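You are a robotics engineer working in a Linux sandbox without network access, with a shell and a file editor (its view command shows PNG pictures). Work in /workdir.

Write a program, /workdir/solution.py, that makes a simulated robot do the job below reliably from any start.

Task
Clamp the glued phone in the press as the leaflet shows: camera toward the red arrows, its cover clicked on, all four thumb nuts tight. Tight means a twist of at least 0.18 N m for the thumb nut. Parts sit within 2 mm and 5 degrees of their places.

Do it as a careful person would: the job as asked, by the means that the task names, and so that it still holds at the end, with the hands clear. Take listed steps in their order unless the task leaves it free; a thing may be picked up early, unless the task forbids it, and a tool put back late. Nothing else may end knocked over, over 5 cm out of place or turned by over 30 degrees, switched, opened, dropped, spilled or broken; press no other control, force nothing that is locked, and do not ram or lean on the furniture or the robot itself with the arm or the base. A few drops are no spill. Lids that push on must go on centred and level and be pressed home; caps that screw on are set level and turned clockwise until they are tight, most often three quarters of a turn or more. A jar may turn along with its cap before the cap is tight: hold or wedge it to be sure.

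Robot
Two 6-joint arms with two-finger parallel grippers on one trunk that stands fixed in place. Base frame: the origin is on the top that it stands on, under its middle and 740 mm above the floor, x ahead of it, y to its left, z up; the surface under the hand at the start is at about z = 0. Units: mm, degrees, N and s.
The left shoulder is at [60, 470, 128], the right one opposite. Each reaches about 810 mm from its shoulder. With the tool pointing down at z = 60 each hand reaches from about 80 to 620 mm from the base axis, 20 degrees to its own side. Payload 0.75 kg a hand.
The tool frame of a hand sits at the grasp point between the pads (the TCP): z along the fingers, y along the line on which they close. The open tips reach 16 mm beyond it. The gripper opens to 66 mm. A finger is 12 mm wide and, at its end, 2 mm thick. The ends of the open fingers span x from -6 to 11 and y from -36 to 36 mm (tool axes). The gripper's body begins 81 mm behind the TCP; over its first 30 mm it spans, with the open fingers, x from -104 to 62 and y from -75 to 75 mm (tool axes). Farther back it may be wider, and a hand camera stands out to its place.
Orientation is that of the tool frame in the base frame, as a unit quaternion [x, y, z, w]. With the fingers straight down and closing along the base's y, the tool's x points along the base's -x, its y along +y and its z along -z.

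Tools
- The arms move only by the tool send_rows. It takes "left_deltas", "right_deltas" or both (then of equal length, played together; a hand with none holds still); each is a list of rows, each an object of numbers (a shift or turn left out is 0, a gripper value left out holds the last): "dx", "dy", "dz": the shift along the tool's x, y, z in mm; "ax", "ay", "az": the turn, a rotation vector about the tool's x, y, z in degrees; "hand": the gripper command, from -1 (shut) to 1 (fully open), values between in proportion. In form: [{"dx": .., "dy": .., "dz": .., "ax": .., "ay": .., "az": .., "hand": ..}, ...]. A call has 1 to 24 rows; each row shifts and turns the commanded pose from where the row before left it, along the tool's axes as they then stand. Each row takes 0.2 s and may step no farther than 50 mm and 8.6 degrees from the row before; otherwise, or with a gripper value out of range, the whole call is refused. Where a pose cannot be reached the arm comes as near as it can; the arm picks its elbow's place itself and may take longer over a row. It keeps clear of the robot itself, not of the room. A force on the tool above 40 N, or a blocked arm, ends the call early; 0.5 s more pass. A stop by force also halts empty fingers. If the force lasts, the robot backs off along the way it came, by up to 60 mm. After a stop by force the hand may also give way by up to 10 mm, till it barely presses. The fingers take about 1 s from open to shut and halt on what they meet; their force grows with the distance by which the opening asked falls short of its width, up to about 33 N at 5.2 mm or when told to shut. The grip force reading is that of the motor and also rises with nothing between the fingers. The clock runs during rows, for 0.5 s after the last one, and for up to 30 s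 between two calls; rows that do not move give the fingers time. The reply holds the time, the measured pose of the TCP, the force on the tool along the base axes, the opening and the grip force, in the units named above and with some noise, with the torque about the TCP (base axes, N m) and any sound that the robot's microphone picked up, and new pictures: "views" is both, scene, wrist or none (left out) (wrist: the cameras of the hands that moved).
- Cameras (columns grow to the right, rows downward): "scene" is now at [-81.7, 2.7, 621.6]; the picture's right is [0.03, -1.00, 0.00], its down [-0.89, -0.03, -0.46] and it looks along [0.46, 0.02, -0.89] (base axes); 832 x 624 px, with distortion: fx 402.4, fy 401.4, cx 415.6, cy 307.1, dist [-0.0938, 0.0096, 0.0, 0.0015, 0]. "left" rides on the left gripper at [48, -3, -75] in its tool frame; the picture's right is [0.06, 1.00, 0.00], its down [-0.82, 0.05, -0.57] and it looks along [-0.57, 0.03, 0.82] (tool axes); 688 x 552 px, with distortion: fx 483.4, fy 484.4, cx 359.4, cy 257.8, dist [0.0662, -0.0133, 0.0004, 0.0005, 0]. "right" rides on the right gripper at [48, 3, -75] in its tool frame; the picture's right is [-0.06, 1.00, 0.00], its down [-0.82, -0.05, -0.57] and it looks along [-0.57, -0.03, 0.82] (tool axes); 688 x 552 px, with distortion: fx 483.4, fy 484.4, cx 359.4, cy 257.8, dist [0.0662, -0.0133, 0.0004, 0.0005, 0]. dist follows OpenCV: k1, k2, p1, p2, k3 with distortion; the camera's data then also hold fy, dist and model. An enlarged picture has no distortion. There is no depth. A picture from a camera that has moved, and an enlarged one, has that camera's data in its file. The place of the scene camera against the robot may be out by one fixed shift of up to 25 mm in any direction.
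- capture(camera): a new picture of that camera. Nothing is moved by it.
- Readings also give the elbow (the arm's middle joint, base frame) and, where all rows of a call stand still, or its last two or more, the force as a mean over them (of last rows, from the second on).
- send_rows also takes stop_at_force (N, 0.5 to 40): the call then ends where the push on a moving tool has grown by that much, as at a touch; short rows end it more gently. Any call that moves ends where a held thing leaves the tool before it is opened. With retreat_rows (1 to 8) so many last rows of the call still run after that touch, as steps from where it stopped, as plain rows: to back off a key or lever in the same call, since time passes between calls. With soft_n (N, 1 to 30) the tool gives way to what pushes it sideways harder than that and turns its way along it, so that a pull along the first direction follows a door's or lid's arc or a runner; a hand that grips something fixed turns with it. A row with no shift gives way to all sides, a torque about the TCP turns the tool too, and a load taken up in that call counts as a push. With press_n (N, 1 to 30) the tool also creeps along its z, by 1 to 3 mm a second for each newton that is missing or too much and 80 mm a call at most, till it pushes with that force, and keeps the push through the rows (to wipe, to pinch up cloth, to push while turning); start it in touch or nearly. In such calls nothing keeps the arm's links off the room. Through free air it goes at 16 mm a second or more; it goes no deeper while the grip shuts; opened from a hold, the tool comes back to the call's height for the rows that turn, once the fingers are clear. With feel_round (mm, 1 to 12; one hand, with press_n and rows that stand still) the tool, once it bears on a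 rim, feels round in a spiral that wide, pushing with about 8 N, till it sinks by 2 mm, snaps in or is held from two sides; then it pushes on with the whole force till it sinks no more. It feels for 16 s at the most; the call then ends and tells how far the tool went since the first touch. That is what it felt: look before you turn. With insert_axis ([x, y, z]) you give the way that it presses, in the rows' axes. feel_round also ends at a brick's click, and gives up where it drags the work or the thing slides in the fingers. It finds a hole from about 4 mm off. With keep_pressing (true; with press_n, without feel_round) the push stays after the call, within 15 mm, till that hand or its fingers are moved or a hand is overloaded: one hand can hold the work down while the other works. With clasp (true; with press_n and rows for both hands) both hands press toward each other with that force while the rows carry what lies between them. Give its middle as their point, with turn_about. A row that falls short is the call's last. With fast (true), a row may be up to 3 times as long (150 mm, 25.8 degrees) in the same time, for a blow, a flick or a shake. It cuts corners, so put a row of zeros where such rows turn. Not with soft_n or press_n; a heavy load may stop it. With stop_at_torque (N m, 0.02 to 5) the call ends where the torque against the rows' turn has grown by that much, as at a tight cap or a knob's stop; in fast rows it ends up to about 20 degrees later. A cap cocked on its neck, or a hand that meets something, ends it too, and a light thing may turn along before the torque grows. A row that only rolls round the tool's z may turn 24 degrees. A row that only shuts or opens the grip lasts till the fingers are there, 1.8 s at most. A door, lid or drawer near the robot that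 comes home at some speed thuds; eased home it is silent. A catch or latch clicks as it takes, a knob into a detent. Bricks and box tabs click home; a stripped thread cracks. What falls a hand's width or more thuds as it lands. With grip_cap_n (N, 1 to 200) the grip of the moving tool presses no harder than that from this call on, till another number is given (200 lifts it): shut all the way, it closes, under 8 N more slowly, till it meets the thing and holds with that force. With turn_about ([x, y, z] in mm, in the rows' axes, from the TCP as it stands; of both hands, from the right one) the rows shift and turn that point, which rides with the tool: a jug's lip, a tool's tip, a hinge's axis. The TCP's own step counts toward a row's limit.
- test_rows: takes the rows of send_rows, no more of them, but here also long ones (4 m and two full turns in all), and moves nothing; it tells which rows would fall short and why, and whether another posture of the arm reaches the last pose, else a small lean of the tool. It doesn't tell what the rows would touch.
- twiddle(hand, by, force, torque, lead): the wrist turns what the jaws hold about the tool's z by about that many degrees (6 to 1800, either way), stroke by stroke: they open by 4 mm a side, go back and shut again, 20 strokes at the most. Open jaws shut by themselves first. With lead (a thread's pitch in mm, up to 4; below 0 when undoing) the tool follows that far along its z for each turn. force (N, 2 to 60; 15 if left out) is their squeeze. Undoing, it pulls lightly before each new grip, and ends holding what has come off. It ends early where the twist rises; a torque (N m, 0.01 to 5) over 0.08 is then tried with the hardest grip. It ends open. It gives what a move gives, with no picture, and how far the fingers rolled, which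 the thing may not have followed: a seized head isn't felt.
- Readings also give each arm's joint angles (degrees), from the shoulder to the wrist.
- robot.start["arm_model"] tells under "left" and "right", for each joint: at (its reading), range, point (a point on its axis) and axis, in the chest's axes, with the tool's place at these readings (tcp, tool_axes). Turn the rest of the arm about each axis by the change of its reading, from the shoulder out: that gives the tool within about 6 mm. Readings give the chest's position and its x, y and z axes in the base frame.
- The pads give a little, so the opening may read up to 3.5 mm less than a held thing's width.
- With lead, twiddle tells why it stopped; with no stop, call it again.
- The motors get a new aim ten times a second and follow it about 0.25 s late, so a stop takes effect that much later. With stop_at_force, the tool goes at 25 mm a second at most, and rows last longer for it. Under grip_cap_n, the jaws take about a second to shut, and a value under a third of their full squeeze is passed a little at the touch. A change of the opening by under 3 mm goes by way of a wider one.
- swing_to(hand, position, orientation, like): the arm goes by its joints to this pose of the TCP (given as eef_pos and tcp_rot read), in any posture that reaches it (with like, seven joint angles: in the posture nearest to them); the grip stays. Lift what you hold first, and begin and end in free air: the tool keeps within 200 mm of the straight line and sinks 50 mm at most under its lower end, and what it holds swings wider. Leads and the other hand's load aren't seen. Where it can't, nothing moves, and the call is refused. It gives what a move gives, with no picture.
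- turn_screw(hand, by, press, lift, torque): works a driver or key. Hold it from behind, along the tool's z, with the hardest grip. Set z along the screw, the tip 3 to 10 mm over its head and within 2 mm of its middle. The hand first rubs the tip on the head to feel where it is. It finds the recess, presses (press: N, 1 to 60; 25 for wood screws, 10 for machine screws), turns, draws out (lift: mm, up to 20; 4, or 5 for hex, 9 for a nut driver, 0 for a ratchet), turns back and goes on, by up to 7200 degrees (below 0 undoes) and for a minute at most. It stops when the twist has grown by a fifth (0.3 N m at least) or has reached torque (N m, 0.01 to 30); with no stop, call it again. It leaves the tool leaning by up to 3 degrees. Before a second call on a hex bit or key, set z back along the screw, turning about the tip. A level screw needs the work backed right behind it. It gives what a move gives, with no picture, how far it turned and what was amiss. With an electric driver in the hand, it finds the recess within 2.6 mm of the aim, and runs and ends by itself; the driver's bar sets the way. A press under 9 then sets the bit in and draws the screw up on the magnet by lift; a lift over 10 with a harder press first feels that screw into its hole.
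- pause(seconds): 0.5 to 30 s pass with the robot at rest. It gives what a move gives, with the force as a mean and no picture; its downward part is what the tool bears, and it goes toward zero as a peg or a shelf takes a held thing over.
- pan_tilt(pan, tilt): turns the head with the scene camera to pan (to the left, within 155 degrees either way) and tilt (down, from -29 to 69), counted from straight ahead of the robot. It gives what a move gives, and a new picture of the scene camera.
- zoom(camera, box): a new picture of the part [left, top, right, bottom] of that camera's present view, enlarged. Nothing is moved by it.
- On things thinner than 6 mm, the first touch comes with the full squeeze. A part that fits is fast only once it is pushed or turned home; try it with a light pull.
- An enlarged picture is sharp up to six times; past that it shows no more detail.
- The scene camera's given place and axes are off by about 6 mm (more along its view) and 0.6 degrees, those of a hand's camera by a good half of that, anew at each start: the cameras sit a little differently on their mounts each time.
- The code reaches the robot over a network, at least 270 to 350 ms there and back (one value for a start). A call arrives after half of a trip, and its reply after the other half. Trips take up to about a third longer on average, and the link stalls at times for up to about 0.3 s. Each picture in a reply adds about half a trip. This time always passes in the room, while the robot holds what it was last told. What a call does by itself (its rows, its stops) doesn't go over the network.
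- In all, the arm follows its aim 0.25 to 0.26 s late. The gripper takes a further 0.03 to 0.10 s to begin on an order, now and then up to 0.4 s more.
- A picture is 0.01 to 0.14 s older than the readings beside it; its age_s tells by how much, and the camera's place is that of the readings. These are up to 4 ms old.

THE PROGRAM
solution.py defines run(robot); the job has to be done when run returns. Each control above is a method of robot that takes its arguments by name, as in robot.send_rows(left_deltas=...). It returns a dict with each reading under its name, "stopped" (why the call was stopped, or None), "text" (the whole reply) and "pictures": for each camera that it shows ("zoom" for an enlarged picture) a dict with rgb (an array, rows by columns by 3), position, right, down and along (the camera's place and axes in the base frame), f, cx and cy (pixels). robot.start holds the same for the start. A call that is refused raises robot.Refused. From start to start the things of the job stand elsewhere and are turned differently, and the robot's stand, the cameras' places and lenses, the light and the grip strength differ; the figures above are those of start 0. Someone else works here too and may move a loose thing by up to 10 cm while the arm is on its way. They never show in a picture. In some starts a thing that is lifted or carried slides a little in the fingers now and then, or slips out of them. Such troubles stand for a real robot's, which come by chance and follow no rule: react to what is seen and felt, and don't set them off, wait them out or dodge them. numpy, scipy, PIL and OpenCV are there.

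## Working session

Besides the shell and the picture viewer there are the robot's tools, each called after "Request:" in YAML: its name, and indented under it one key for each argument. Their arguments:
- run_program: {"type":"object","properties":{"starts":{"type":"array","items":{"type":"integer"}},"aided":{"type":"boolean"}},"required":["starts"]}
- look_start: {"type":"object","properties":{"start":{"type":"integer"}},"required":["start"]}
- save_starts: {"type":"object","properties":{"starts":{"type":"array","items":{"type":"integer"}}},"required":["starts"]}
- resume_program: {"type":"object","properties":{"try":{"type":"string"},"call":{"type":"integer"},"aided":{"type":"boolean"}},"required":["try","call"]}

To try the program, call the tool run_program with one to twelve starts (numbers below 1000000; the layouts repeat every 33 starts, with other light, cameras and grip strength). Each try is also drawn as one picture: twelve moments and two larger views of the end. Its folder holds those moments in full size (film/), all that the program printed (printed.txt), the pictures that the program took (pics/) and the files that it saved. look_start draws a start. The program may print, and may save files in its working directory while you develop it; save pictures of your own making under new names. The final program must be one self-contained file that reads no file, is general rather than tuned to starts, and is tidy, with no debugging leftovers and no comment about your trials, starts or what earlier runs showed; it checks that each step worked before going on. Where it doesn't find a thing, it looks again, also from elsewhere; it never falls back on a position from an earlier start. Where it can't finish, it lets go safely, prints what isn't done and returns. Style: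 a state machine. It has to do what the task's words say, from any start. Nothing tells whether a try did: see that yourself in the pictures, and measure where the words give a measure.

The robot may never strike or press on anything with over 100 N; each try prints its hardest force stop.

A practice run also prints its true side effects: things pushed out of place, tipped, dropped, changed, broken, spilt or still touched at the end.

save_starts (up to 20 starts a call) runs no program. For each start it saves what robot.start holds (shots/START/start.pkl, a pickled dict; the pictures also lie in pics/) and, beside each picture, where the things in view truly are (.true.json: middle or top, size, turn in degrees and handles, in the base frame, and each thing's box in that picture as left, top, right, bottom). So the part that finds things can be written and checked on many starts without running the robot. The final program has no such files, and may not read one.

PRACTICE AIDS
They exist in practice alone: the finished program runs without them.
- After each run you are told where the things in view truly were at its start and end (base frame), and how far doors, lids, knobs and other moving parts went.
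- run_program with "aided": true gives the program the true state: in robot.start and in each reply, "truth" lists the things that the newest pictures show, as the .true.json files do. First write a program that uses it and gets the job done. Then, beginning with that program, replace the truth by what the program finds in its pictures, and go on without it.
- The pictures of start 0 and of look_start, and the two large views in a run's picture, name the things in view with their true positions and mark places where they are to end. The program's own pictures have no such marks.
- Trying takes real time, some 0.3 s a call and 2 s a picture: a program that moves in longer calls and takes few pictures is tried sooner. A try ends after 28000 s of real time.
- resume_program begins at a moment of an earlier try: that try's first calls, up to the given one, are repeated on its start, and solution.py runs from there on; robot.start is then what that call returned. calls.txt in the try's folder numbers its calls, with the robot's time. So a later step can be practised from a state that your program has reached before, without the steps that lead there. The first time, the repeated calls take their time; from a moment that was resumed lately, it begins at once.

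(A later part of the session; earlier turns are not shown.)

Request:
run_program:
  starts: [0,24,5,10,12,4,18,28]
  aided: true

```text
start 0: the program ran to its end; ended at 916 s after 351 calls; force stops 0; side effects: none; picture: runs/021_start0/film.png
truly, at the start (base frame, mm): green press pad middle [263.0, 117.0, 17.0], turned -90.0 degrees; glued phone middle [407.0, 117.0, 18.0], turned -90.0 degrees; orange press pad middle [490.0, 254.0, 10.0], turned 84.0 degrees; press bar middle [389.0, -211.0, 11.0], turned -90.0 degrees; press bar middle [445.0, -211.0, 11.0], turned -90.0 degrees; stop sleeve middle [183.0, -212.0, 12.0], turned 98.0 degrees; buffer ring middle [478.0, -296.0, 10.0], turned -71.0 degrees; stop sleeve middle [430.0, -58.0, 18.0], turned 70.0 degrees; buffer ring middle [450.0, -113.0, 10.0], turned -58.0 degrees; stop sleeve middle [61.0, -196.0, 12.0], turned -11.0 degrees; buffer ring middle [335.0, -284.0, 10.0], turned -169.0 degrees; stop sleeve middle [182.0, -137.0, 12.0], turned -5.0 degrees; buffer ring middle [125.0, -138.0, 4.0], turned 147.0 degrees; white phone cover middle [263.0, 220.0, 15.0], turned -90.0 degrees; thumb nut middle [107.0, 5.0, 7.0], turned -178.0 degrees; thumb nut middle [172.0, -7.0, 7.0], turned 22.0 degrees
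truly, at the end (base frame, mm): green press pad middle [310.0, -25.0, 19.0], turned -90.0 degrees; glued phone middle [311.0, -25.0, 26.0], turned -90.0 degrees; orange press pad middle [309.0, -26.0, 35.0], turned 91.0 degrees; press bar middle [345.0, -25.0, 46.0], turned -90.0 degrees; press bar middle [445.0, -211.0, 11.0], turned -90.0 degrees; stop sleeve middle [275.0, -73.0, 28.0], turned 100.0 degrees; buffer ring middle [478.0, -296.0, 10.0], turned -71.0 degrees; stop sleeve middle [275.0, 24.0, 28.0], turned 28.0 degrees; buffer ring middle [450.0, -113.0, 10.0], turned -58.0 degrees; stop sleeve middle [345.0, -73.0, 28.0], turned -24.0 degrees; buffer ring middle [335.0, -284.0, 10.0], turned -169.0 degrees; stop sleeve middle [345.0, 24.0, 28.0], turned -142.0 degrees; buffer ring middle [125.0, -138.0, 4.0], turned 147.0 degrees; white phone cover middle [311.0, -25.0, 30.0], turned -90.0 degrees; thumb nut middle [107.0, 5.0, 7.0], turned -178.0 degrees; thumb nut middle [172.0, -7.0, 7.0], turned 22.0 degrees
Setback in check: the press is not to be seen.
Setback in survey: the press is not to be seen.
Setback in survey: the press is not to be seen.
Setback in survey: the press is not to be seen.
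Setback in survey: the press is not to be seen.
Setback in survey: the press is not to be seen.
Setback in survey: the press is not to be seen.
Setback in survey: the press is not to be seen.
Setback in survey: the press is not to be seen.
Setback in survey: the press is not to be seen.
Setback in survey: the press is not to be seen.
Setback in survey: the press is not to be seen.
Setback in survey: the press is not to be seen.
Setback in survey: the press is not to be seen.
Setback in survey: the press is not to be seen.
Setback in survey: the press is not to be seen.
Setback in survey: the press is not to be seen.
Setback in survey: the press is not to be seen.
Setback in survey: the press is not to be seen.
Setback in survey: the press is not to be seen.
Setback in survey: the press is not to be seen.
Not done: bar not in place, bar not in place, ring not in place, ring not in place, ring not in place, ring not in place, nut not in place, nut not in place, nut not in place, nut not in place, nut not tight, nut not tight, nut not tight, nut not tight.

start 24: the program ran to its end; ended at 1037 s after 411 calls; force stops 0; side effects: none; picture: runs/021_start24/film.png
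truly, at the start (base frame, mm): green press pad middle [263.0, 167.0, 17.0], turned -90.0 degrees; glued phone middle [407.0, 167.0, 18.0], turned -90.0 degrees; orange press pad middle [480.0, 318.0, 11.0], turned -160.0 degrees; press bar middle [307.0, -194.0, 11.0], turned -155.0 degrees; press bar middle [451.0, -125.0, 11.0], turned 77.0 degrees; stop sleeve middle [278.0, -264.0, 18.0], turned 179.0 degrees; buffer ring middle [203.0, -307.0, 4.0], turned -164.0 degrees; stop sleeve middle [175.0, -22.0, 7.0], turned -92.0 degrees; buffer ring middle [180.0, 18.0, 4.0], turned 152.0 degrees; stop sleeve middle [152.0, -182.0, 12.0], turned -1.0 degrees; buffer ring middle [299.0, -67.0, 10.0], turned -106.0 degrees; stop sleeve middle [272.0, -100.0, 18.0], turned 52.0 degrees; buffer ring middle [419.0, -348.0, 4.0], turned -99.0 degrees; white phone cover middle [263.0, 270.0, 15.0], turned -90.0 degrees; thumb nut middle [454.0, 72.0, 13.0], turned 98.0 degrees; thumb nut middle [101.0, -88.0, 7.0], turned -112.0 degrees
truly, at the end (base frame, mm): green press pad middle [310.0, 25.0, 19.0], turned -90.0 degrees; glued phone middle [311.0, 25.0, 26.0], turned -90.0 degrees; orange press pad middle [310.0, 24.0, 35.0], turned -91.0 degrees; press bar middle [307.0, -194.0, 11.0], turned -155.0 degrees; press bar middle [345.0, 24.0, 46.0], turned 90.0 degrees; stop sleeve middle [275.0, -24.0, 28.0], turned -176.0 degrees; buffer ring middle [203.0, -307.0, 4.0], turned -164.0 degrees; stop sleeve middle [275.0, 74.0, 28.0], turned -151.0 degrees; buffer ring middle [180.0, 18.0, 4.0], turned 152.0 degrees; stop sleeve middle [345.0, -23.0, 28.0], turned 2.0 degrees; buffer ring middle [299.0, -67.0, 10.0], turned -106.0 degrees; stop sleeve middle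 [345.0, 72.0, 28.0], turned 144.0 degrees; buffer ring middle [419.0, -348.0, 4.0], turned -99.0 degrees; white phone cover middle [311.0, 25.0, 30.0], turned -90.0 degrees; thumb nut middle [454.0, 72.0, 13.0], turned 98.0 degrees; thumb nut middle [101.0, -88.0, 7.0], turned -112.0 degrees
Setback in insert: the left arm stopped: stopped in row 10 (left hand): the held thing left the tool; the commanded pose is now the measured one.
Setback in check: the press is not to be seen.
Setback in survey: the press is not to be seen.
Setback in survey: the press is not to be seen.
Setback in survey: the press is not to be seen.
Setback in survey: the press is not to be seen.
Setback in survey: the press is not to be seen.
Setback in survey: the press is not to be seen.
Setback in survey: the press is not to be seen.
Setback in survey: the press is not to be seen.
Setback in survey: the press is not to be seen.
Setback in survey: the press is not to be seen.
Setback in survey: the press is not to be seen.
Setback in survey: the press is not to be seen.
Setback in survey: the press is not to be seen.
Setback in survey: the press is not to be seen.
Setback in survey: the press is not to be seen.
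Setback in survey: the press is not to be seen.
Setback in survey: the press is not to be seen.
Setback in survey: the press is not to be seen.
Setback in survey: the press is not to be seen.
Setback in survey: the press is not to be seen.
Not done: bar not in place, bar not in place, ring not in place, ring not in place, ring not in place, ring not in place, nut not in place, nut not in place, nut not in place, nut not in place, nut not tight, nut not tight, nut not tight, nut not tight.

start 5: the program ran to its end; ended at 1589 s after 711 calls; force stops 0; side effects: none; picture: runs/021_start5/film.png
truly, at the start (base frame, mm): green press pad middle [263.0, 167.0, 17.0], turned -90.0 degrees; glued phone middle [407.0, 167.0, 18.0], turned -90.0 degrees; orange press pad middle [383.0, 290.0, 11.0], turned 2.0 degrees; press bar middle [389.0, -161.0, 11.0], turned -90.0 degrees; press bar middle [445.0, -161.0, 11.0], turned -90.0 degrees; stop sleeve middle [182.0, -99.0, 12.0], turned -135.0 degrees; buffer ring middle [130.0, -155.0, 4.0], turned -36.0 degrees; stop sleeve middle [211.0, -342.0, 12.0], turned -129.0 degrees; buffer ring middle [459.0, 22.0, 10.0], turned -174.0 degrees; stop sleeve middle [172.0, -154.0, 7.0], turned -90.0 degrees; buffer ring middle [86.0, -86.0, 4.0], turned -150.0 degrees; stop sleeve middle [192.0, 8.0, 18.0], turned 176.0 degrees; buffer ring middle [427.0, -43.0, 10.0], turned 16.0 degrees; white phone cover middle [263.0, 270.0, 15.0], turned -90.0 degrees; thumb nut middle [66.0, -203.0, 7.0], turned 58.0 degrees; thumb nut middle [135.0, -57.0, 7.0], turned -28.0 degrees
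truly, at the end (base frame, mm): green press pad middle [306.0, 24.0, 19.0], turned -89.0 degrees; glued phone middle [307.0, 24.0, 26.0], turned -89.0 degrees; orange press pad middle [306.0, 25.0, 35.0], turned 91.0 degrees; press bar middle [342.0, 24.0, 46.0], turned -89.0 degrees; press bar middle [271.0, 25.0, 46.0], turned -89.0 degrees; stop sleeve middle [341.0, 73.0, 28.0], turned -133.0 degrees; buffer ring middle [272.0, -24.0, 55.0], turned -35.0 degrees; stop sleeve middle [272.0, -24.0, 28.0], turned 143.0 degrees; buffer ring middle [270.0, 72.0, 55.0], turned 177.0 degrees; stop sleeve middle [342.0, -23.0, 28.0], turned 41.0 degrees; buffer ring middle [342.0, -23.0, 55.0], turned -169.0 degrees; stop sleeve middle [270.0, 72.0, 28.0], turned -169.0 degrees; buffer ring middle [341.0, 73.0, 55.0], turned 58.0 degrees; white phone cover middle [307.0, 24.0, 30.0], turned -89.0 degrees; thumb nut middle [272.0, -24.0, 66.0], turned 18.0 degrees; thumb nut middle [271.0, 72.0, 66.0], turned -137.0 degrees
Setback in tighten: the hand is out of place at the nut.
Setback in tighten: the hand is out of place at the nut.
Setback in tighten: the hand is out of place at the nut.
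Setback in tighten: the hand is out of place at the nut.
Setback in tighten: the hand is out of place at the nut.
Setback in tighten: the hand is out of place at the nut.
Setback in tighten: the hand is out of place at the nut.
Done: the phone is clamped and all four nuts are tight.

start 10: the program ran to its end; ended at 1558 s after 725 calls; force stops 0; side effects: none; picture: runs/021_start10/film.png
truly, at the start (base frame, mm): green press pad middle [263.0, 167.0, 17.0], turned -90.0 degrees; glued phone middle [407.0, 167.0, 18.0], turned -90.0 degrees; orange press pad middle [428.0, 332.0, 10.0], turned -92.0 degrees; press bar middle [389.0, -161.0, 11.0], turned -90.0 degrees; press bar middle [445.0, -161.0, 11.0], turned -90.0 degrees; stop sleeve middle [352.0, -153.0, 18.0], turned 91.0 degrees; buffer ring middle [257.0, -124.0, 10.0], turned 38.0 degrees; stop sleeve middle [144.0, 159.0, 12.0], turned -8.0 degrees; buffer ring middle [80.0, -2.0, 4.0], turned -145.0 degrees; stop sleeve middle [313.0, -200.0, 18.0], turned 106.0 degrees; buffer ring middle [161.0, 72.0, 4.0], turned 163.0 degrees; stop sleeve middle [172.0, -84.0, 12.0], turned -8.0 degrees; buffer ring middle [446.0, -250.0, 10.0], turned 35.0 degrees; white phone cover middle [263.0, 270.0, 15.0], turned -90.0 degrees; thumb nut middle [402.0, -247.0, 13.0], turned 88.0 degrees; thumb nut middle [188.0, -274.0, 10.0], turned 67.0 degrees
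truly, at the end (base frame, mm): green press pad middle [307.0, 23.0, 19.0], turned -91.0 degrees; glued phone middle [308.0, 22.0, 26.0], turned -92.0 degrees; orange press pad middle [307.0, 23.0, 35.0], turned -92.0 degrees; press bar middle [342.0, 21.0, 46.0], turned -92.0 degrees; press bar middle [272.0, 23.0, 46.0], turned -92.0 degrees; stop sleeve middle [341.0, -26.0, 28.0], turned 122.0 degrees; buffer ring middle [342.0, -26.0, 55.0], turned 95.0 degrees; stop sleeve middle [273.0, 72.0, 28.0], turned 4.0 degrees; buffer ring middle [344.0, 69.0, 55.0], turned 171.0 degrees; stop sleeve middle [271.0, -25.0, 28.0], turned 124.0 degrees; buffer ring middle [273.0, 71.0, 55.0], turned -175.0 degrees; stop sleeve middle [344.0, 70.0, 28.0], turned -98.0 degrees; buffer ring middle [271.0, -25.0, 55.0], turned 107.0 degrees; white phone cover middle [308.0, 22.0, 30.0], turned -92.0 degrees; thumb nut middle [341.0, -26.0, 66.0], turned 17.0 degrees; thumb nut middle [271.0, -24.0, 66.0], turned 11.0 degrees
Setback in check: the cover does not sit in its place.
Setback in tighten: the hand is out of place at the nut.
Setback in tighten: the hand is out of place at the nut.
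Setback in tighten: the hand is out of place at the nut.
Setback in tighten: the hand is out of place at the nut.
Setback in tighten: the hand is out of place at the nut.
Done: the phone is clamped and all four nuts are tight.

start 12: the program ran to its end; ended at 1410 s after 651 calls; force stops 0; side effects: none; picture: runs/021_start12/film.png
truly, at the start (base frame, mm): green press pad middle [263.0, 217.0, 17.0], turned -90.0 degrees; glued phone middle [407.0, 217.0, 18.0], turned -90.0 degrees; orange press pad middle [425.0, 378.0, 11.0], turned -107.0 degrees; press bar middle [389.0, -111.0, 11.0], turned -90.0 degrees; press bar middle [449.0, -157.0, 11.0], turned -106.0 degrees; stop sleeve middle [451.0, -16.0, 18.0], turned -97.0 degrees; buffer ring middle [445.0, 135.0, 10.0], turned 34.0 degrees; stop sleeve middle [260.0, -63.0, 18.0], turned 115.0 degrees; buffer ring middle [83.0, -112.0, 4.0], turned 139.0 degrees; stop sleeve middle [279.0, -148.0, 18.0], turned 169.0 degrees; buffer ring middle [430.0, -61.0, 10.0], turned -78.0 degrees; stop sleeve middle [125.0, 161.0, 12.0], turned 31.0 degrees; buffer ring middle [184.0, -91.0, 8.0], turned -11.0 degrees; white phone cover middle [263.0, 320.0, 15.0], turned -90.0 degrees; thumb nut middle [283.0, -205.0, 13.0], turned 58.0 degrees; thumb nut middle [431.0, 45.0, 13.0], turned 68.0 degrees
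truly, at the end (base frame, mm): green press pad middle [307.0, 78.0, 19.0], turned -91.0 degrees; glued phone middle [307.0, 78.0, 26.0], turned -91.0 degrees; orange press pad middle [307.0, 79.0, 35.0], turned -91.0 degrees; press bar middle [343.0, 78.0, 46.0], turned -92.0 degrees; press bar middle [272.0, 78.0, 46.0], turned -91.0 degrees; stop sleeve middle [344.0, 126.0, 28.0], turned -65.0 degrees; buffer ring middle [274.0, 126.0, 55.0], turned 19.0 degrees; stop sleeve middle [342.0, 29.0, 28.0], turned 117.0 degrees; buffer ring middle [271.0, 30.0, 55.0], turned 124.0 degrees; stop sleeve middle [272.0, 31.0, 28.0], turned 171.0 degrees; buffer ring middle [344.0, 125.0, 55.0], turned -54.0 degrees; stop sleeve middle [274.0, 127.0, 28.0], turned 49.0 degrees; buffer ring middle [341.0, 29.0, 55.0], turned -172.0 degrees; white phone cover middle [307.0, 78.0, 30.0], turned -91.0 degrees; thumb nut middle [272.0, 30.0, 66.0], turned -52.0 degrees; thumb nut middle [274.0, 126.0, 66.0], turned -58.0 degrees
Setback in tighten: the hand is out of place at the nut.
Done: the phone is clamped and all four nuts are tight.

start 4: the program ran to its end; ended at 1560 s after 555 calls; force stops 0; side effects: none; picture: runs/021_start4/film.png
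truly, at the start (base frame, mm): green press pad middle [263.0, 117.0, 17.0], turned -90.0 degrees; glued phone middle [407.0, 117.0, 18.0], turned -90.0 degrees; orange press pad middle [466.0, 239.0, 11.0], turned 77.0 degrees; press bar middle [313.0, -229.0, 11.0], turned -76.0 degrees; press bar middle [445.0, -211.0, 11.0], turned -90.0 degrees; stop sleeve middle [183.0, -204.0, 12.0], turned -83.0 degrees; buffer ring middle [425.0, -119.0, 10.0], turned 150.0 degrees; stop sleeve middle [238.0, -252.0, 18.0], turned 176.0 degrees; buffer ring middle [427.0, -385.0, 4.0], turned -171.0 degrees; stop sleeve middle [158.0, -351.0, 12.0], turned 121.0 degrees; buffer ring middle [181.0, 10.0, 7.0], turned 162.0 degrees; stop sleeve middle [198.0, -254.0, 18.0], turned 31.0 degrees; buffer ring middle [93.0, -103.0, 4.0], turned 76.0 degrees; white phone cover middle [263.0, 220.0, 15.0], turned -90.0 degrees; thumb nut middle [88.0, -341.0, 7.0], turned 173.0 degrees; thumb nut middle [119.0, -162.0, 7.0], turned -102.0 degrees
truly, at the end (base frame, mm): green press pad middle [310.0, -25.0, 19.0], turned -90.0 degrees; glued phone middle [311.0, -25.0, 26.0], turned -90.0 degrees; orange press pad middle [466.0, 239.0, 11.0], turned 77.0 degrees; press bar middle [313.0, -229.0, 11.0], turned -76.0 degrees; press bar middle [445.0, -211.0, 11.0], turned -90.0 degrees; stop sleeve middle [183.0, -204.0, 12.0], turned -83.0 degrees; buffer ring middle [425.0, -119.0, 10.0], turned 150.0 degrees; stop sleeve middle [238.0, -252.0, 18.0], turned 176.0 degrees; buffer ring middle [427.0, -385.0, 4.0], turned -171.0 degrees; stop sleeve middle [158.0, -351.0, 12.0], turned 121.0 degrees; buffer ring middle [181.0, 10.0, 7.0], turned 162.0 degrees; stop sleeve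 middle [198.0, -254.0, 18.0], turned 31.0 degrees; buffer ring middle [93.0, -103.0, 4.0], turned 76.0 degrees; white phone cover middle [283.0, 57.0, 13.0], turned 91.0 degrees; thumb nut middle [88.0, -341.0, 7.0], turned 173.0 degrees; thumb nut middle [119.0, -162.0, 7.0], turned -102.0 degrees
Setback in insert: the left arm stopped: stopped in row 11 (left hand): the held thing left the tool; the commanded pose is now the measured one.
Setback in insert: the left arm stopped: stopped in row 11 (left hand): the held thing left the tool; the commanded pose is now the measured one.
Setback in fetch: the left arm stopped: stopped in row 11 (left hand): the arm was blocked (upper arm on something outside); the commanded pose is now the measured one.
Setback in search: no cover that can be taken is to be seen.
Setback in search: the left arm stopped: stopped in row 11 (left hand): the arm was blocked (upper arm on something outside); the commanded pose is now the measured one.
Setback in fetch: the left arm stopped: stopped in row 11 (left hand): the arm was blocked (upper arm on something outside); the commanded pose is now the measured one.
Setback in search: no cover that can be taken is to be seen.
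Setback in fetch: the cover is no longer where it was seen.
Setback in search: no cover that can be taken is to be seen.
Setback in fetch: the cover is no longer where it was seen.
Setback in search: no cover that can be taken is to be seen.
Setback in search: no cover that can be taken is to be seen.
Not done: cover not in place, orange pad not in place, sleeve not in place, sleeve not in place, sleeve not in place, sleeve not in place, bar not in place, bar not in place, ring not in place, ring not in place, ring not in place, ring not in place, nut not in place, nut not in place, nut not in place, nut not in place, cover not clicked on, nut not tight, nut not tight, nut not tight, nut not tight.

start 18: the program ran to its end; ended at 802 s after 396 calls; force stops 0; side effects: pr bar0 is still touched; picture: runs/021_start18/film.png
truly, at the start (base frame, mm): green press pad middle [263.0, 167.0, 17.0], turned -90.0 degrees; glued phone middle [407.0, 167.0, 18.0], turned -90.0 degrees; orange press pad middle [386.0, 285.0, 11.0], turned 159.0 degrees; press bar middle [409.0, -132.0, 11.0], turned 92.0 degrees; press bar middle [464.0, -147.0, 11.0], turned 90.0 degrees; stop sleeve middle [182.0, 230.0, 12.0], turned 102.0 degrees; buffer ring middle [293.0, -149.0, 10.0], turned 120.0 degrees; stop sleeve middle [105.0, 84.0, 12.0], turned 43.0 degrees; buffer ring middle [435.0, 7.0, 10.0], turned 67.0 degrees; stop sleeve middle [374.0, -243.0, 18.0], turned -161.0 degrees; buffer ring middle [269.0, -226.0, 10.0], turned 127.0 degrees; stop sleeve middle [194.0, 50.0, 18.0], turned -77.0 degrees; buffer ring middle [182.0, -128.0, 7.0], turned 47.0 degrees; white phone cover middle [263.0, 270.0, 15.0], turned -90.0 degrees; thumb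 nut middle [76.0, -202.0, 7.0], turned -49.0 degrees; thumb nut middle [334.0, -74.0, 13.0], turned -126.0 degrees
truly, at the end (base frame, mm): green press pad middle [310.0, 24.0, 19.0], turned -90.0 degrees; glued phone middle [311.0, 24.0, 26.0], turned -90.0 degrees; orange press pad middle [309.0, 24.0, 35.0], turned -90.0 degrees; press bar middle [346.0, 28.0, 73.0], turned -90.0 degrees; press bar middle [464.0, -147.0, 11.0], turned 90.0 degrees; stop sleeve middle [275.0, 73.0, 28.0], turned 100.0 degrees; buffer ring middle [293.0, -149.0, 10.0], turned 120.0 degrees; stop sleeve middle [345.0, 73.0, 28.0], turned 79.0 degrees; buffer ring middle [435.0, 7.0, 10.0], turned 67.0 degrees; stop sleeve middle [275.0, -24.0, 28.0], turned -135.0 degrees; buffer ring middle [269.0, -226.0, 10.0], turned 127.0 degrees; stop sleeve middle [345.0, -24.0, 28.0], turned -83.0 degrees; buffer ring middle [182.0, -128.0, 7.0], turned 47.0 degrees; white phone cover middle [311.0, 24.0, 30.0], turned -90.0 degrees; thumb nut middle [76.0, -202.0, 7.0], turned -49.0 degrees; thumb nut middle [334.0, -74.0, 13.0], turned -126.0 degrees
Setback in insert: the left arm stopped: stopped in row 9 (left hand): the held thing left the tool; the commanded pose is now the measured one.
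Setback in fetch: the sleeve is no longer where it was seen.
Setback in insert: a pose is out of reach.
Setback in insert: a pose is out of reach.
Setback in insert: a pose is out of reach.
Setback in insert: a pose is out of reach.
Setback in recover: a pose is out of reach.
Setback in recover: a pose is out of reach.
Setback in recover: a pose is out of reach.
Setback in recover: a pose is out of reach.
Setback in recover: a pose is out of reach.
Setback in recover: a pose is out of reach.
Setback in recover: a pose is out of reach.
Setback in recover: a pose is out of reach.
Setback in recover: a pose is out of reach.
Setback in recover: a pose is out of reach.
Setback in recover: a pose is out of reach.
Setback in recover: a pose is out of reach.
Setback in recover: a pose is out of reach.
Setback in recover: a pose is out of reach.
Setback in recover: a pose is out of reach.
Setback in recover: a pose is out of reach.
Setback in recover: a pose is out of reach.
Setback in recover: a pose is out of reach.
Setback in recover: a pose is out of reach.
Setback in recover: a pose is out of reach.
Setback in recover: a pose is out of reach.
Setback in recover: a pose is out of reach.
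Setback in recover: a pose is out of reach.
Setback in recover: a pose is out of reach.
Setback in recover: a pose is out of reach.
Setback in recover: a pose is out of reach.
Setback in recover: a pose is out of reach.
Setback in recover: a pose is out of reach.
Setback while giving up: a pose is out of reach.
Setback while giving up: a pose is out of reach.
Setback while giving up: a pose is out of reach.
Not done: bar not in place, bar not in place, ring not in place, ring not in place, ring not in place, ring not in place, nut not in place, nut not in place, nut not in place, nut not in place, nut not tight, nut not tight, nut not tight, nut not tight.

start 28: the program ran to its end; ended at 1538 s after 694 calls; force stops 0; side effects: none; picture: runs/021_start28/film.png
truly, at the start (base frame, mm): green press pad middle [263.0, 167.0, 17.0], turned -90.0 degrees; glued phone middle [407.0, 167.0, 18.0], turned -90.0 degrees; orange press pad middle [472.0, 294.0, 11.0], turned 80.0 degrees; press bar middle [389.0, -161.0, 11.0], turned -90.0 degrees; press bar middle [445.0, -161.0, 11.0], turned -90.0 degrees; stop sleeve middle [301.0, -257.0, 18.0], turned 117.0 degrees; buffer ring middle [456.0, -72.0, 10.0], turned -165.0 degrees; stop sleeve middle [159.0, -64.0, 12.0], turned 20.0 degrees; buffer ring middle [132.0, -175.0, 4.0], turned -2.0 degrees; stop sleeve middle [143.0, -105.0, 12.0], turned -79.0 degrees; buffer ring middle [157.0, 114.0, 4.0], turned -23.0 degrees; stop sleeve middle [182.0, -202.0, 12.0], turned -116.0 degrees; buffer ring middle [130.0, -230.0, 4.0], turned -180.0 degrees; white phone cover middle [263.0, 270.0, 15.0], turned -90.0 degrees; thumb nut middle [181.0, 3.0, 10.0], turned -166.0 degrees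; thumb nut middle [342.0, -228.0, 13.0], turned 84.0 degrees
truly, at the end (base frame, mm): green press pad middle [306.0, 22.0, 19.0], turned -91.0 degrees; glued phone middle [306.0, 22.0, 26.0], turned -91.0 degrees; orange press pad middle [306.0, 22.0, 35.0], turned 89.0 degrees; press bar middle [341.0, 21.0, 46.0], turned -91.0 degrees; press bar middle [270.0, 23.0, 46.0], turned -90.0 degrees; stop sleeve middle [270.0, -26.0, 28.0], turned 130.0 degrees; buffer ring middle [342.0, 70.0, 55.0], turned -169.0 degrees; stop sleeve middle [271.0, 71.0, 28.0], turned 62.0 degrees; buffer ring middle [340.0, -26.0, 55.0], turned 0.0 degrees; stop sleeve middle [341.0, 70.0, 28.0], turned -76.0 degrees; buffer ring middle [271.0, 71.0, 55.0], turned -4.0 degrees; stop sleeve middle [341.0, -27.0, 28.0], turned -117.0 degrees; buffer ring middle [270.0, -25.0, 55.0], turned 86.0 degrees; white phone cover middle [306.0, 22.0, 30.0], turned -91.0 degrees; thumb nut middle [271.0, 70.0, 66.0], turned -114.0 degrees; thumb nut middle [340.0, -26.0, 66.0], turned 38.0 degrees
Setback in fetch: the fingers did not close on the cover.
Setback in check: the press is not to be seen.
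Setback in survey: the press is not to be seen.
Setback in survey: the press is not to be seen.
Setback in insert: the right arm stopped: stopped in row 8 (right hand): the held thing left the tool; the commanded pose is now the measured one.
Setback in tighten: the hand is out of place at the nut.
Setback in tighten: the hand is out of place at the nut.
Setback in tighten: the hand is out of place at the nut.
Done: the phone is clamped and all four nuts are tight.
```

```bash
cd /workdir; grep -n "not to be seen" runs/021_start0/log.txt | head -2; n=$(grep -n "not to be seen" runs/021_start0/log.txt | head -1 | cut -d: -f1); sed -n "$((n-30)),$((n+2))p" runs/021_start0/log.txt | cut -c1-150; for s in 0 24 28 5 10 12; do echo $s; grep "fit look_at_press" runs/021_start$s/log.txt | awk '{printf "%s%s ", $1, $5}' | cut -c1-900; echo; done
```

```text
292:[251 488s] PRINT Setback in check: the press is not to be seen.
314:[256 488s] PRINT Setback in survey: the press is not to be seen.
[241 476s]    edge [ 0.53 -0.05  0.28 -0.03] tilt [ 0.31 -0.67] {'wiggle': 0, 'learn': False}
[241 476s]    lower True at [34.22  0.67 49.34]
[242 479s]    edge [ 0.38 -0.18  0.96 -0.12] tilt [ 0.36 -0.67] {'wiggle': 0, 'learn': False}
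[242 479s]    lower True at [34.37  0.81 31.67]
[243 479s]      fit look_in_hand 0.91 [-0.36 -0.02  0.19  0.07  0.14 -0.01]
[243 479s]    look_in_hand True [ 0.38 -0.07 -2.84 -0.31  0.60  0.09] w 21.2 est [346.05 -28.55  47.48] TRUE [345.0, -24.0, 48.0] yaw -90.0 tilt 1
[243 479s]      fit sight_press 0.79 [-0.27  0.56 -0.15 -0.01 -0.04  0.07]
[243 479s]    sight_seat off [-0.29  0.61 -0.13 -0.01 -0.04  0.07] part in seat [-0.30  0.57  1.70 -0.49  0.59  0.09]
[243 479s]    sits True
[244 481s]    set_opening 33 -> 33.0
[245 483s] == check bar right from [ 387.55 -216.14   10.90] t0 to [346.63 -29.73  45.90] lean 0 cost 1.3 seat
[247 488s]      fit look_at_press 0.54 [ 0.00  0.00  0.00 -0.00 -0.00 -0.00]
[248 488s]      fit <genexpr> 0.18 [ 3.46 -5.53  0.00  0.00 -0.00  0.35]
[248 488s]      fit <genexpr> 0.22 [ 2.03 -3.44  0.00  0.00  0.00  1.76]
[248 488s]      fit <genexpr> 0.30 [ 0.58 -1.20 -0.00 -0.00 -0.00  2.13]
[248 488s]      fit <genexpr> 0.61 [ 0.09 -0.01 -0.00 -0.00  0.00  0.03]
[248 488s]      fit <genexpr> 0.61 [ 0.09 -0.01 -0.00 -0.00  0.00 -3.97]
[248 488s]      fit <genexpr> 0.19 [ 2.31  1.79 -0.00 -0.00  0.00 -1.40]
[248 488s]      fit <genexpr> 0.19 [ 3.42  4.25  0.00 -0.00 -0.00  0.00]
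[249 488s]      fit look_at_press 0.55 [-0.09  0.00  0.00 -0.00 -0.00 -0.04]
[250 488s]      fit <genexpr> 0.18 [ 0.09 -7.49 -0.00  0.00 -0.00 -0.65]
[250 488s]      fit <genexpr> 0.22 [ 0.30 -7.85  0.00 -0.00 -0.00  0.47]
[250 488s]      fit <genexpr> 0.25 [ 0.34 -0.08  0.00 -0.00 -0.00  0.37]
[250 488s]      fit <genexpr> 0.66 [ 0.20  0.03  0.00 -0.00  0.00  5.98]
[250 488s]      fit <genexpr> 0.68 [ 0.19  0.05  0.00 -0.00  0.00  0.04]
[250 488s]      fit <genexpr> 0.63 [ 0.20 -0.02  0.00 -0.00 -0.00 -5.88]
[250 488s]      fit <genexpr> 0.23 [ 0.88 -0.98  0.00  0.00 -0.00 -1.86]
[250 488s]      fit <genexpr> 0.26 [ 0.47  0.02  0.00  0.00 -0.00  1.39]
[250 488s]      fit <genexpr> 0.18 [ 0.01  7.72  0.00  0.00  0.00 -0.04]
[251 488s]      fit look_at_press 0.55 [-0.18 -0.05  0.00 -0.00 -0.00 -0.04]
[251 488s] PRINT Setback in check: the press is not to be seen.
[251 488s] == recover bar right from [ 387.55 -216.14   10.90] t0 to [346.63 -29.73  45.90] lean 0 cost 1.3 seat
[251 488s] == survey bar right from [ 387.55 -216.14   10.90] t0 to [346.63 -29.73  45.90] lean 0 cost 1.3 seat
0
[490.78 [670.76 [680.78 [850.77 [860.77 [1050.77 [1060.77 [1110.76 [1320.77 [1330.77 [1530.72 [1540.75 [1760.71 [1770.74 [2000.68 [2010.72 [2210.67 [2220.70 [2470.54 [2490.55 [2510.55 [2520.54 [2540.55 [2560.55 [2570.54 [2590.55 [2610.55 [2620.54 [2640.55 [2660.55 [2670.54 [2690.55 [2710.55 [2720.54 [2740.54 [2760.55 [2770.54 [2790.55 [2810.55 [2820.55 [2840.55 [2860.55 [2870.54 [2890.55 [2910.55 [2920.54 [2940.55 [2960.55 [2970.54 [2990.55 [3010.55 [3020.54 [3040.55 [3060.55 [3070.54 [3090.55 [3110.55 [3120.54 [3140.55 [3160.55 [3170.54 [3190.55 [3210.55 [3220.54 [3240.54 [3260.55 [3270.54 [3290.54 [3310.55 [3320.54 [3340.55 [3360.54 [3370.54 [3390.55 [3410.55 [3420.54 [3440.54 [3460.55 [3470.54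 [3490.55 [3510.55 

24
[490.77 [670.73 [680.76 [830.75 [1040.74 [1050.75 [1330.71 [1340.73 [1390.71 [1570.75 [1580.74 [1760.75 [1980.74 [2160.72 [2170.74 [2420.71 [2430.73 [2600.71 [2610.72 [2820.67 [2830.70 [3070.52 [3090.53 [3110.52 [3120.53 [3140.52 [3160.53 [3170.52 [3190.53 [3210.52 [3220.53 [3240.53 [3260.53 [3270.53 [3290.53 [3310.53 [3320.53 [3340.53 [3360.52 [3370.54 [3390.53 [3410.52 [3420.54 [3440.53 [3460.53 [3470.54 [3490.53 [3510.53 [3520.54 [3540.54 [3560.52 [3570.54 [3590.53 [3610.53 [3620.53 [3640.54 [3660.53 [3670.54 [3690.53 [3710.52 [3720.53 [3740.53 [3760.53 [3770.53 [3790.54 [3810.53 [3820.54 [3840.53 [3860.53 [3870.53 [3890.53 [3910.53 [3920.53 [3940.53 [3960.53 [3970.53 [3990.53 [4010.53 [4020.53 [4040.54 [4060.52 [4070.54 [4090.54 [4110.52 

28
[490.74 [700.74 [710.75 [890.74 [900.74 [1020.76 [1280.73 [1290.73 [1340.74 [1510.74 [1520.74 [1730.70 [1740.73 [1980.70 [1990.73 [2190.69 [2200.72 [2390.68 [2400.70 [2600.55 [2620.55 [2640.55 [2650.55 [2670.55 [2690.55 [2700.55 [2720.55 [2740.55 [2750.55 [2770.54 [2790.55 [2970.66 [2980.70 [3150.69 [3160.70 [3350.68 [3360.70 [3530.69 [3540.70 [3720.68 [3730.70 [3920.70 [4100.66 [4110.70 [4280.68 [4290.74 [4480.75 [4710.73 [4720.78 [4910.78 [5090.75 [5100.79 [5310.75 [5620.76 [6050.74 [6250.75 [6470.79 [6740.80 [6940.73 

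5
[490.79 [700.76 [710.81 [910.79 [920.78 [1110.77 [1120.77 [1170.75 [1340.78 [1350.78 [1540.73 [1550.76 [1740.72 [1750.75 [1950.76 [2120.72 [2130.75 [2320.75 [2530.72 [2540.74 [2760.58 [2770.72 [2950.69 [2960.73 [3150.72 [3160.74 [3320.75 [3550.70 [3560.72 [3760.70 [3770.72 [3940.69 [3950.71 [4130.67 [4140.71 [4320.71 [4520.68 [4530.76 [4710.72 [4720.78 [4950.75 [4960.79 [5180.81 [5340.79 [5550.80 [5730.76 [5850.78 [6130.79 [6240.79 [6480.80 [6730.78 [6930.79 [7110.80 

10
[490.77 [750.74 [760.77 [1000.76 [1010.76 [1240.74 [1300.74 [1350.75 [1590.75 [1600.77 [1780.71 [1790.76 [1960.72 [1970.77 [2160.71 [2170.75 [2370.69 [2380.71 [2610.57 [2620.69 [2870.67 [2880.72 [3120.71 [3130.72 [3320.72 [3560.69 [3570.72 [3780.69 [3790.71 [3970.67 [3980.69 [4200.65 [4210.68 [4440.66 [4450.72 [4660.72 [4670.77 [4850.77 [5060.74 [5070.77 [5280.84 [5390.74 [5620.73 [5930.77 [6190.75 [6590.78 [6810.78 [7070.76 [7250.78 

12
[490.87 [710.84 [720.89 [900.86 [910.89 [1080.88 [1090.88 [1140.87 [1350.88 [1360.88 [1530.87 [1540.91 [1700.90 [1880.90 [1890.94 [2060.88 [2070.92 [2280.86 [2290.90 [2510.73 [2520.91 [2720.85 [2730.91 [2920.90 [2930.93 [3090.93 [3330.89 [3340.91 [3530.91 [3760.89 [3770.92 [3960.89 [3970.92 [4180.88 [4190.89 [4360.84 [4370.91 [4560.85 [4570.92 [4760.86 [4770.92 [5080.93 [5640.93 [6000.87 [6310.88 [6510.96 
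```

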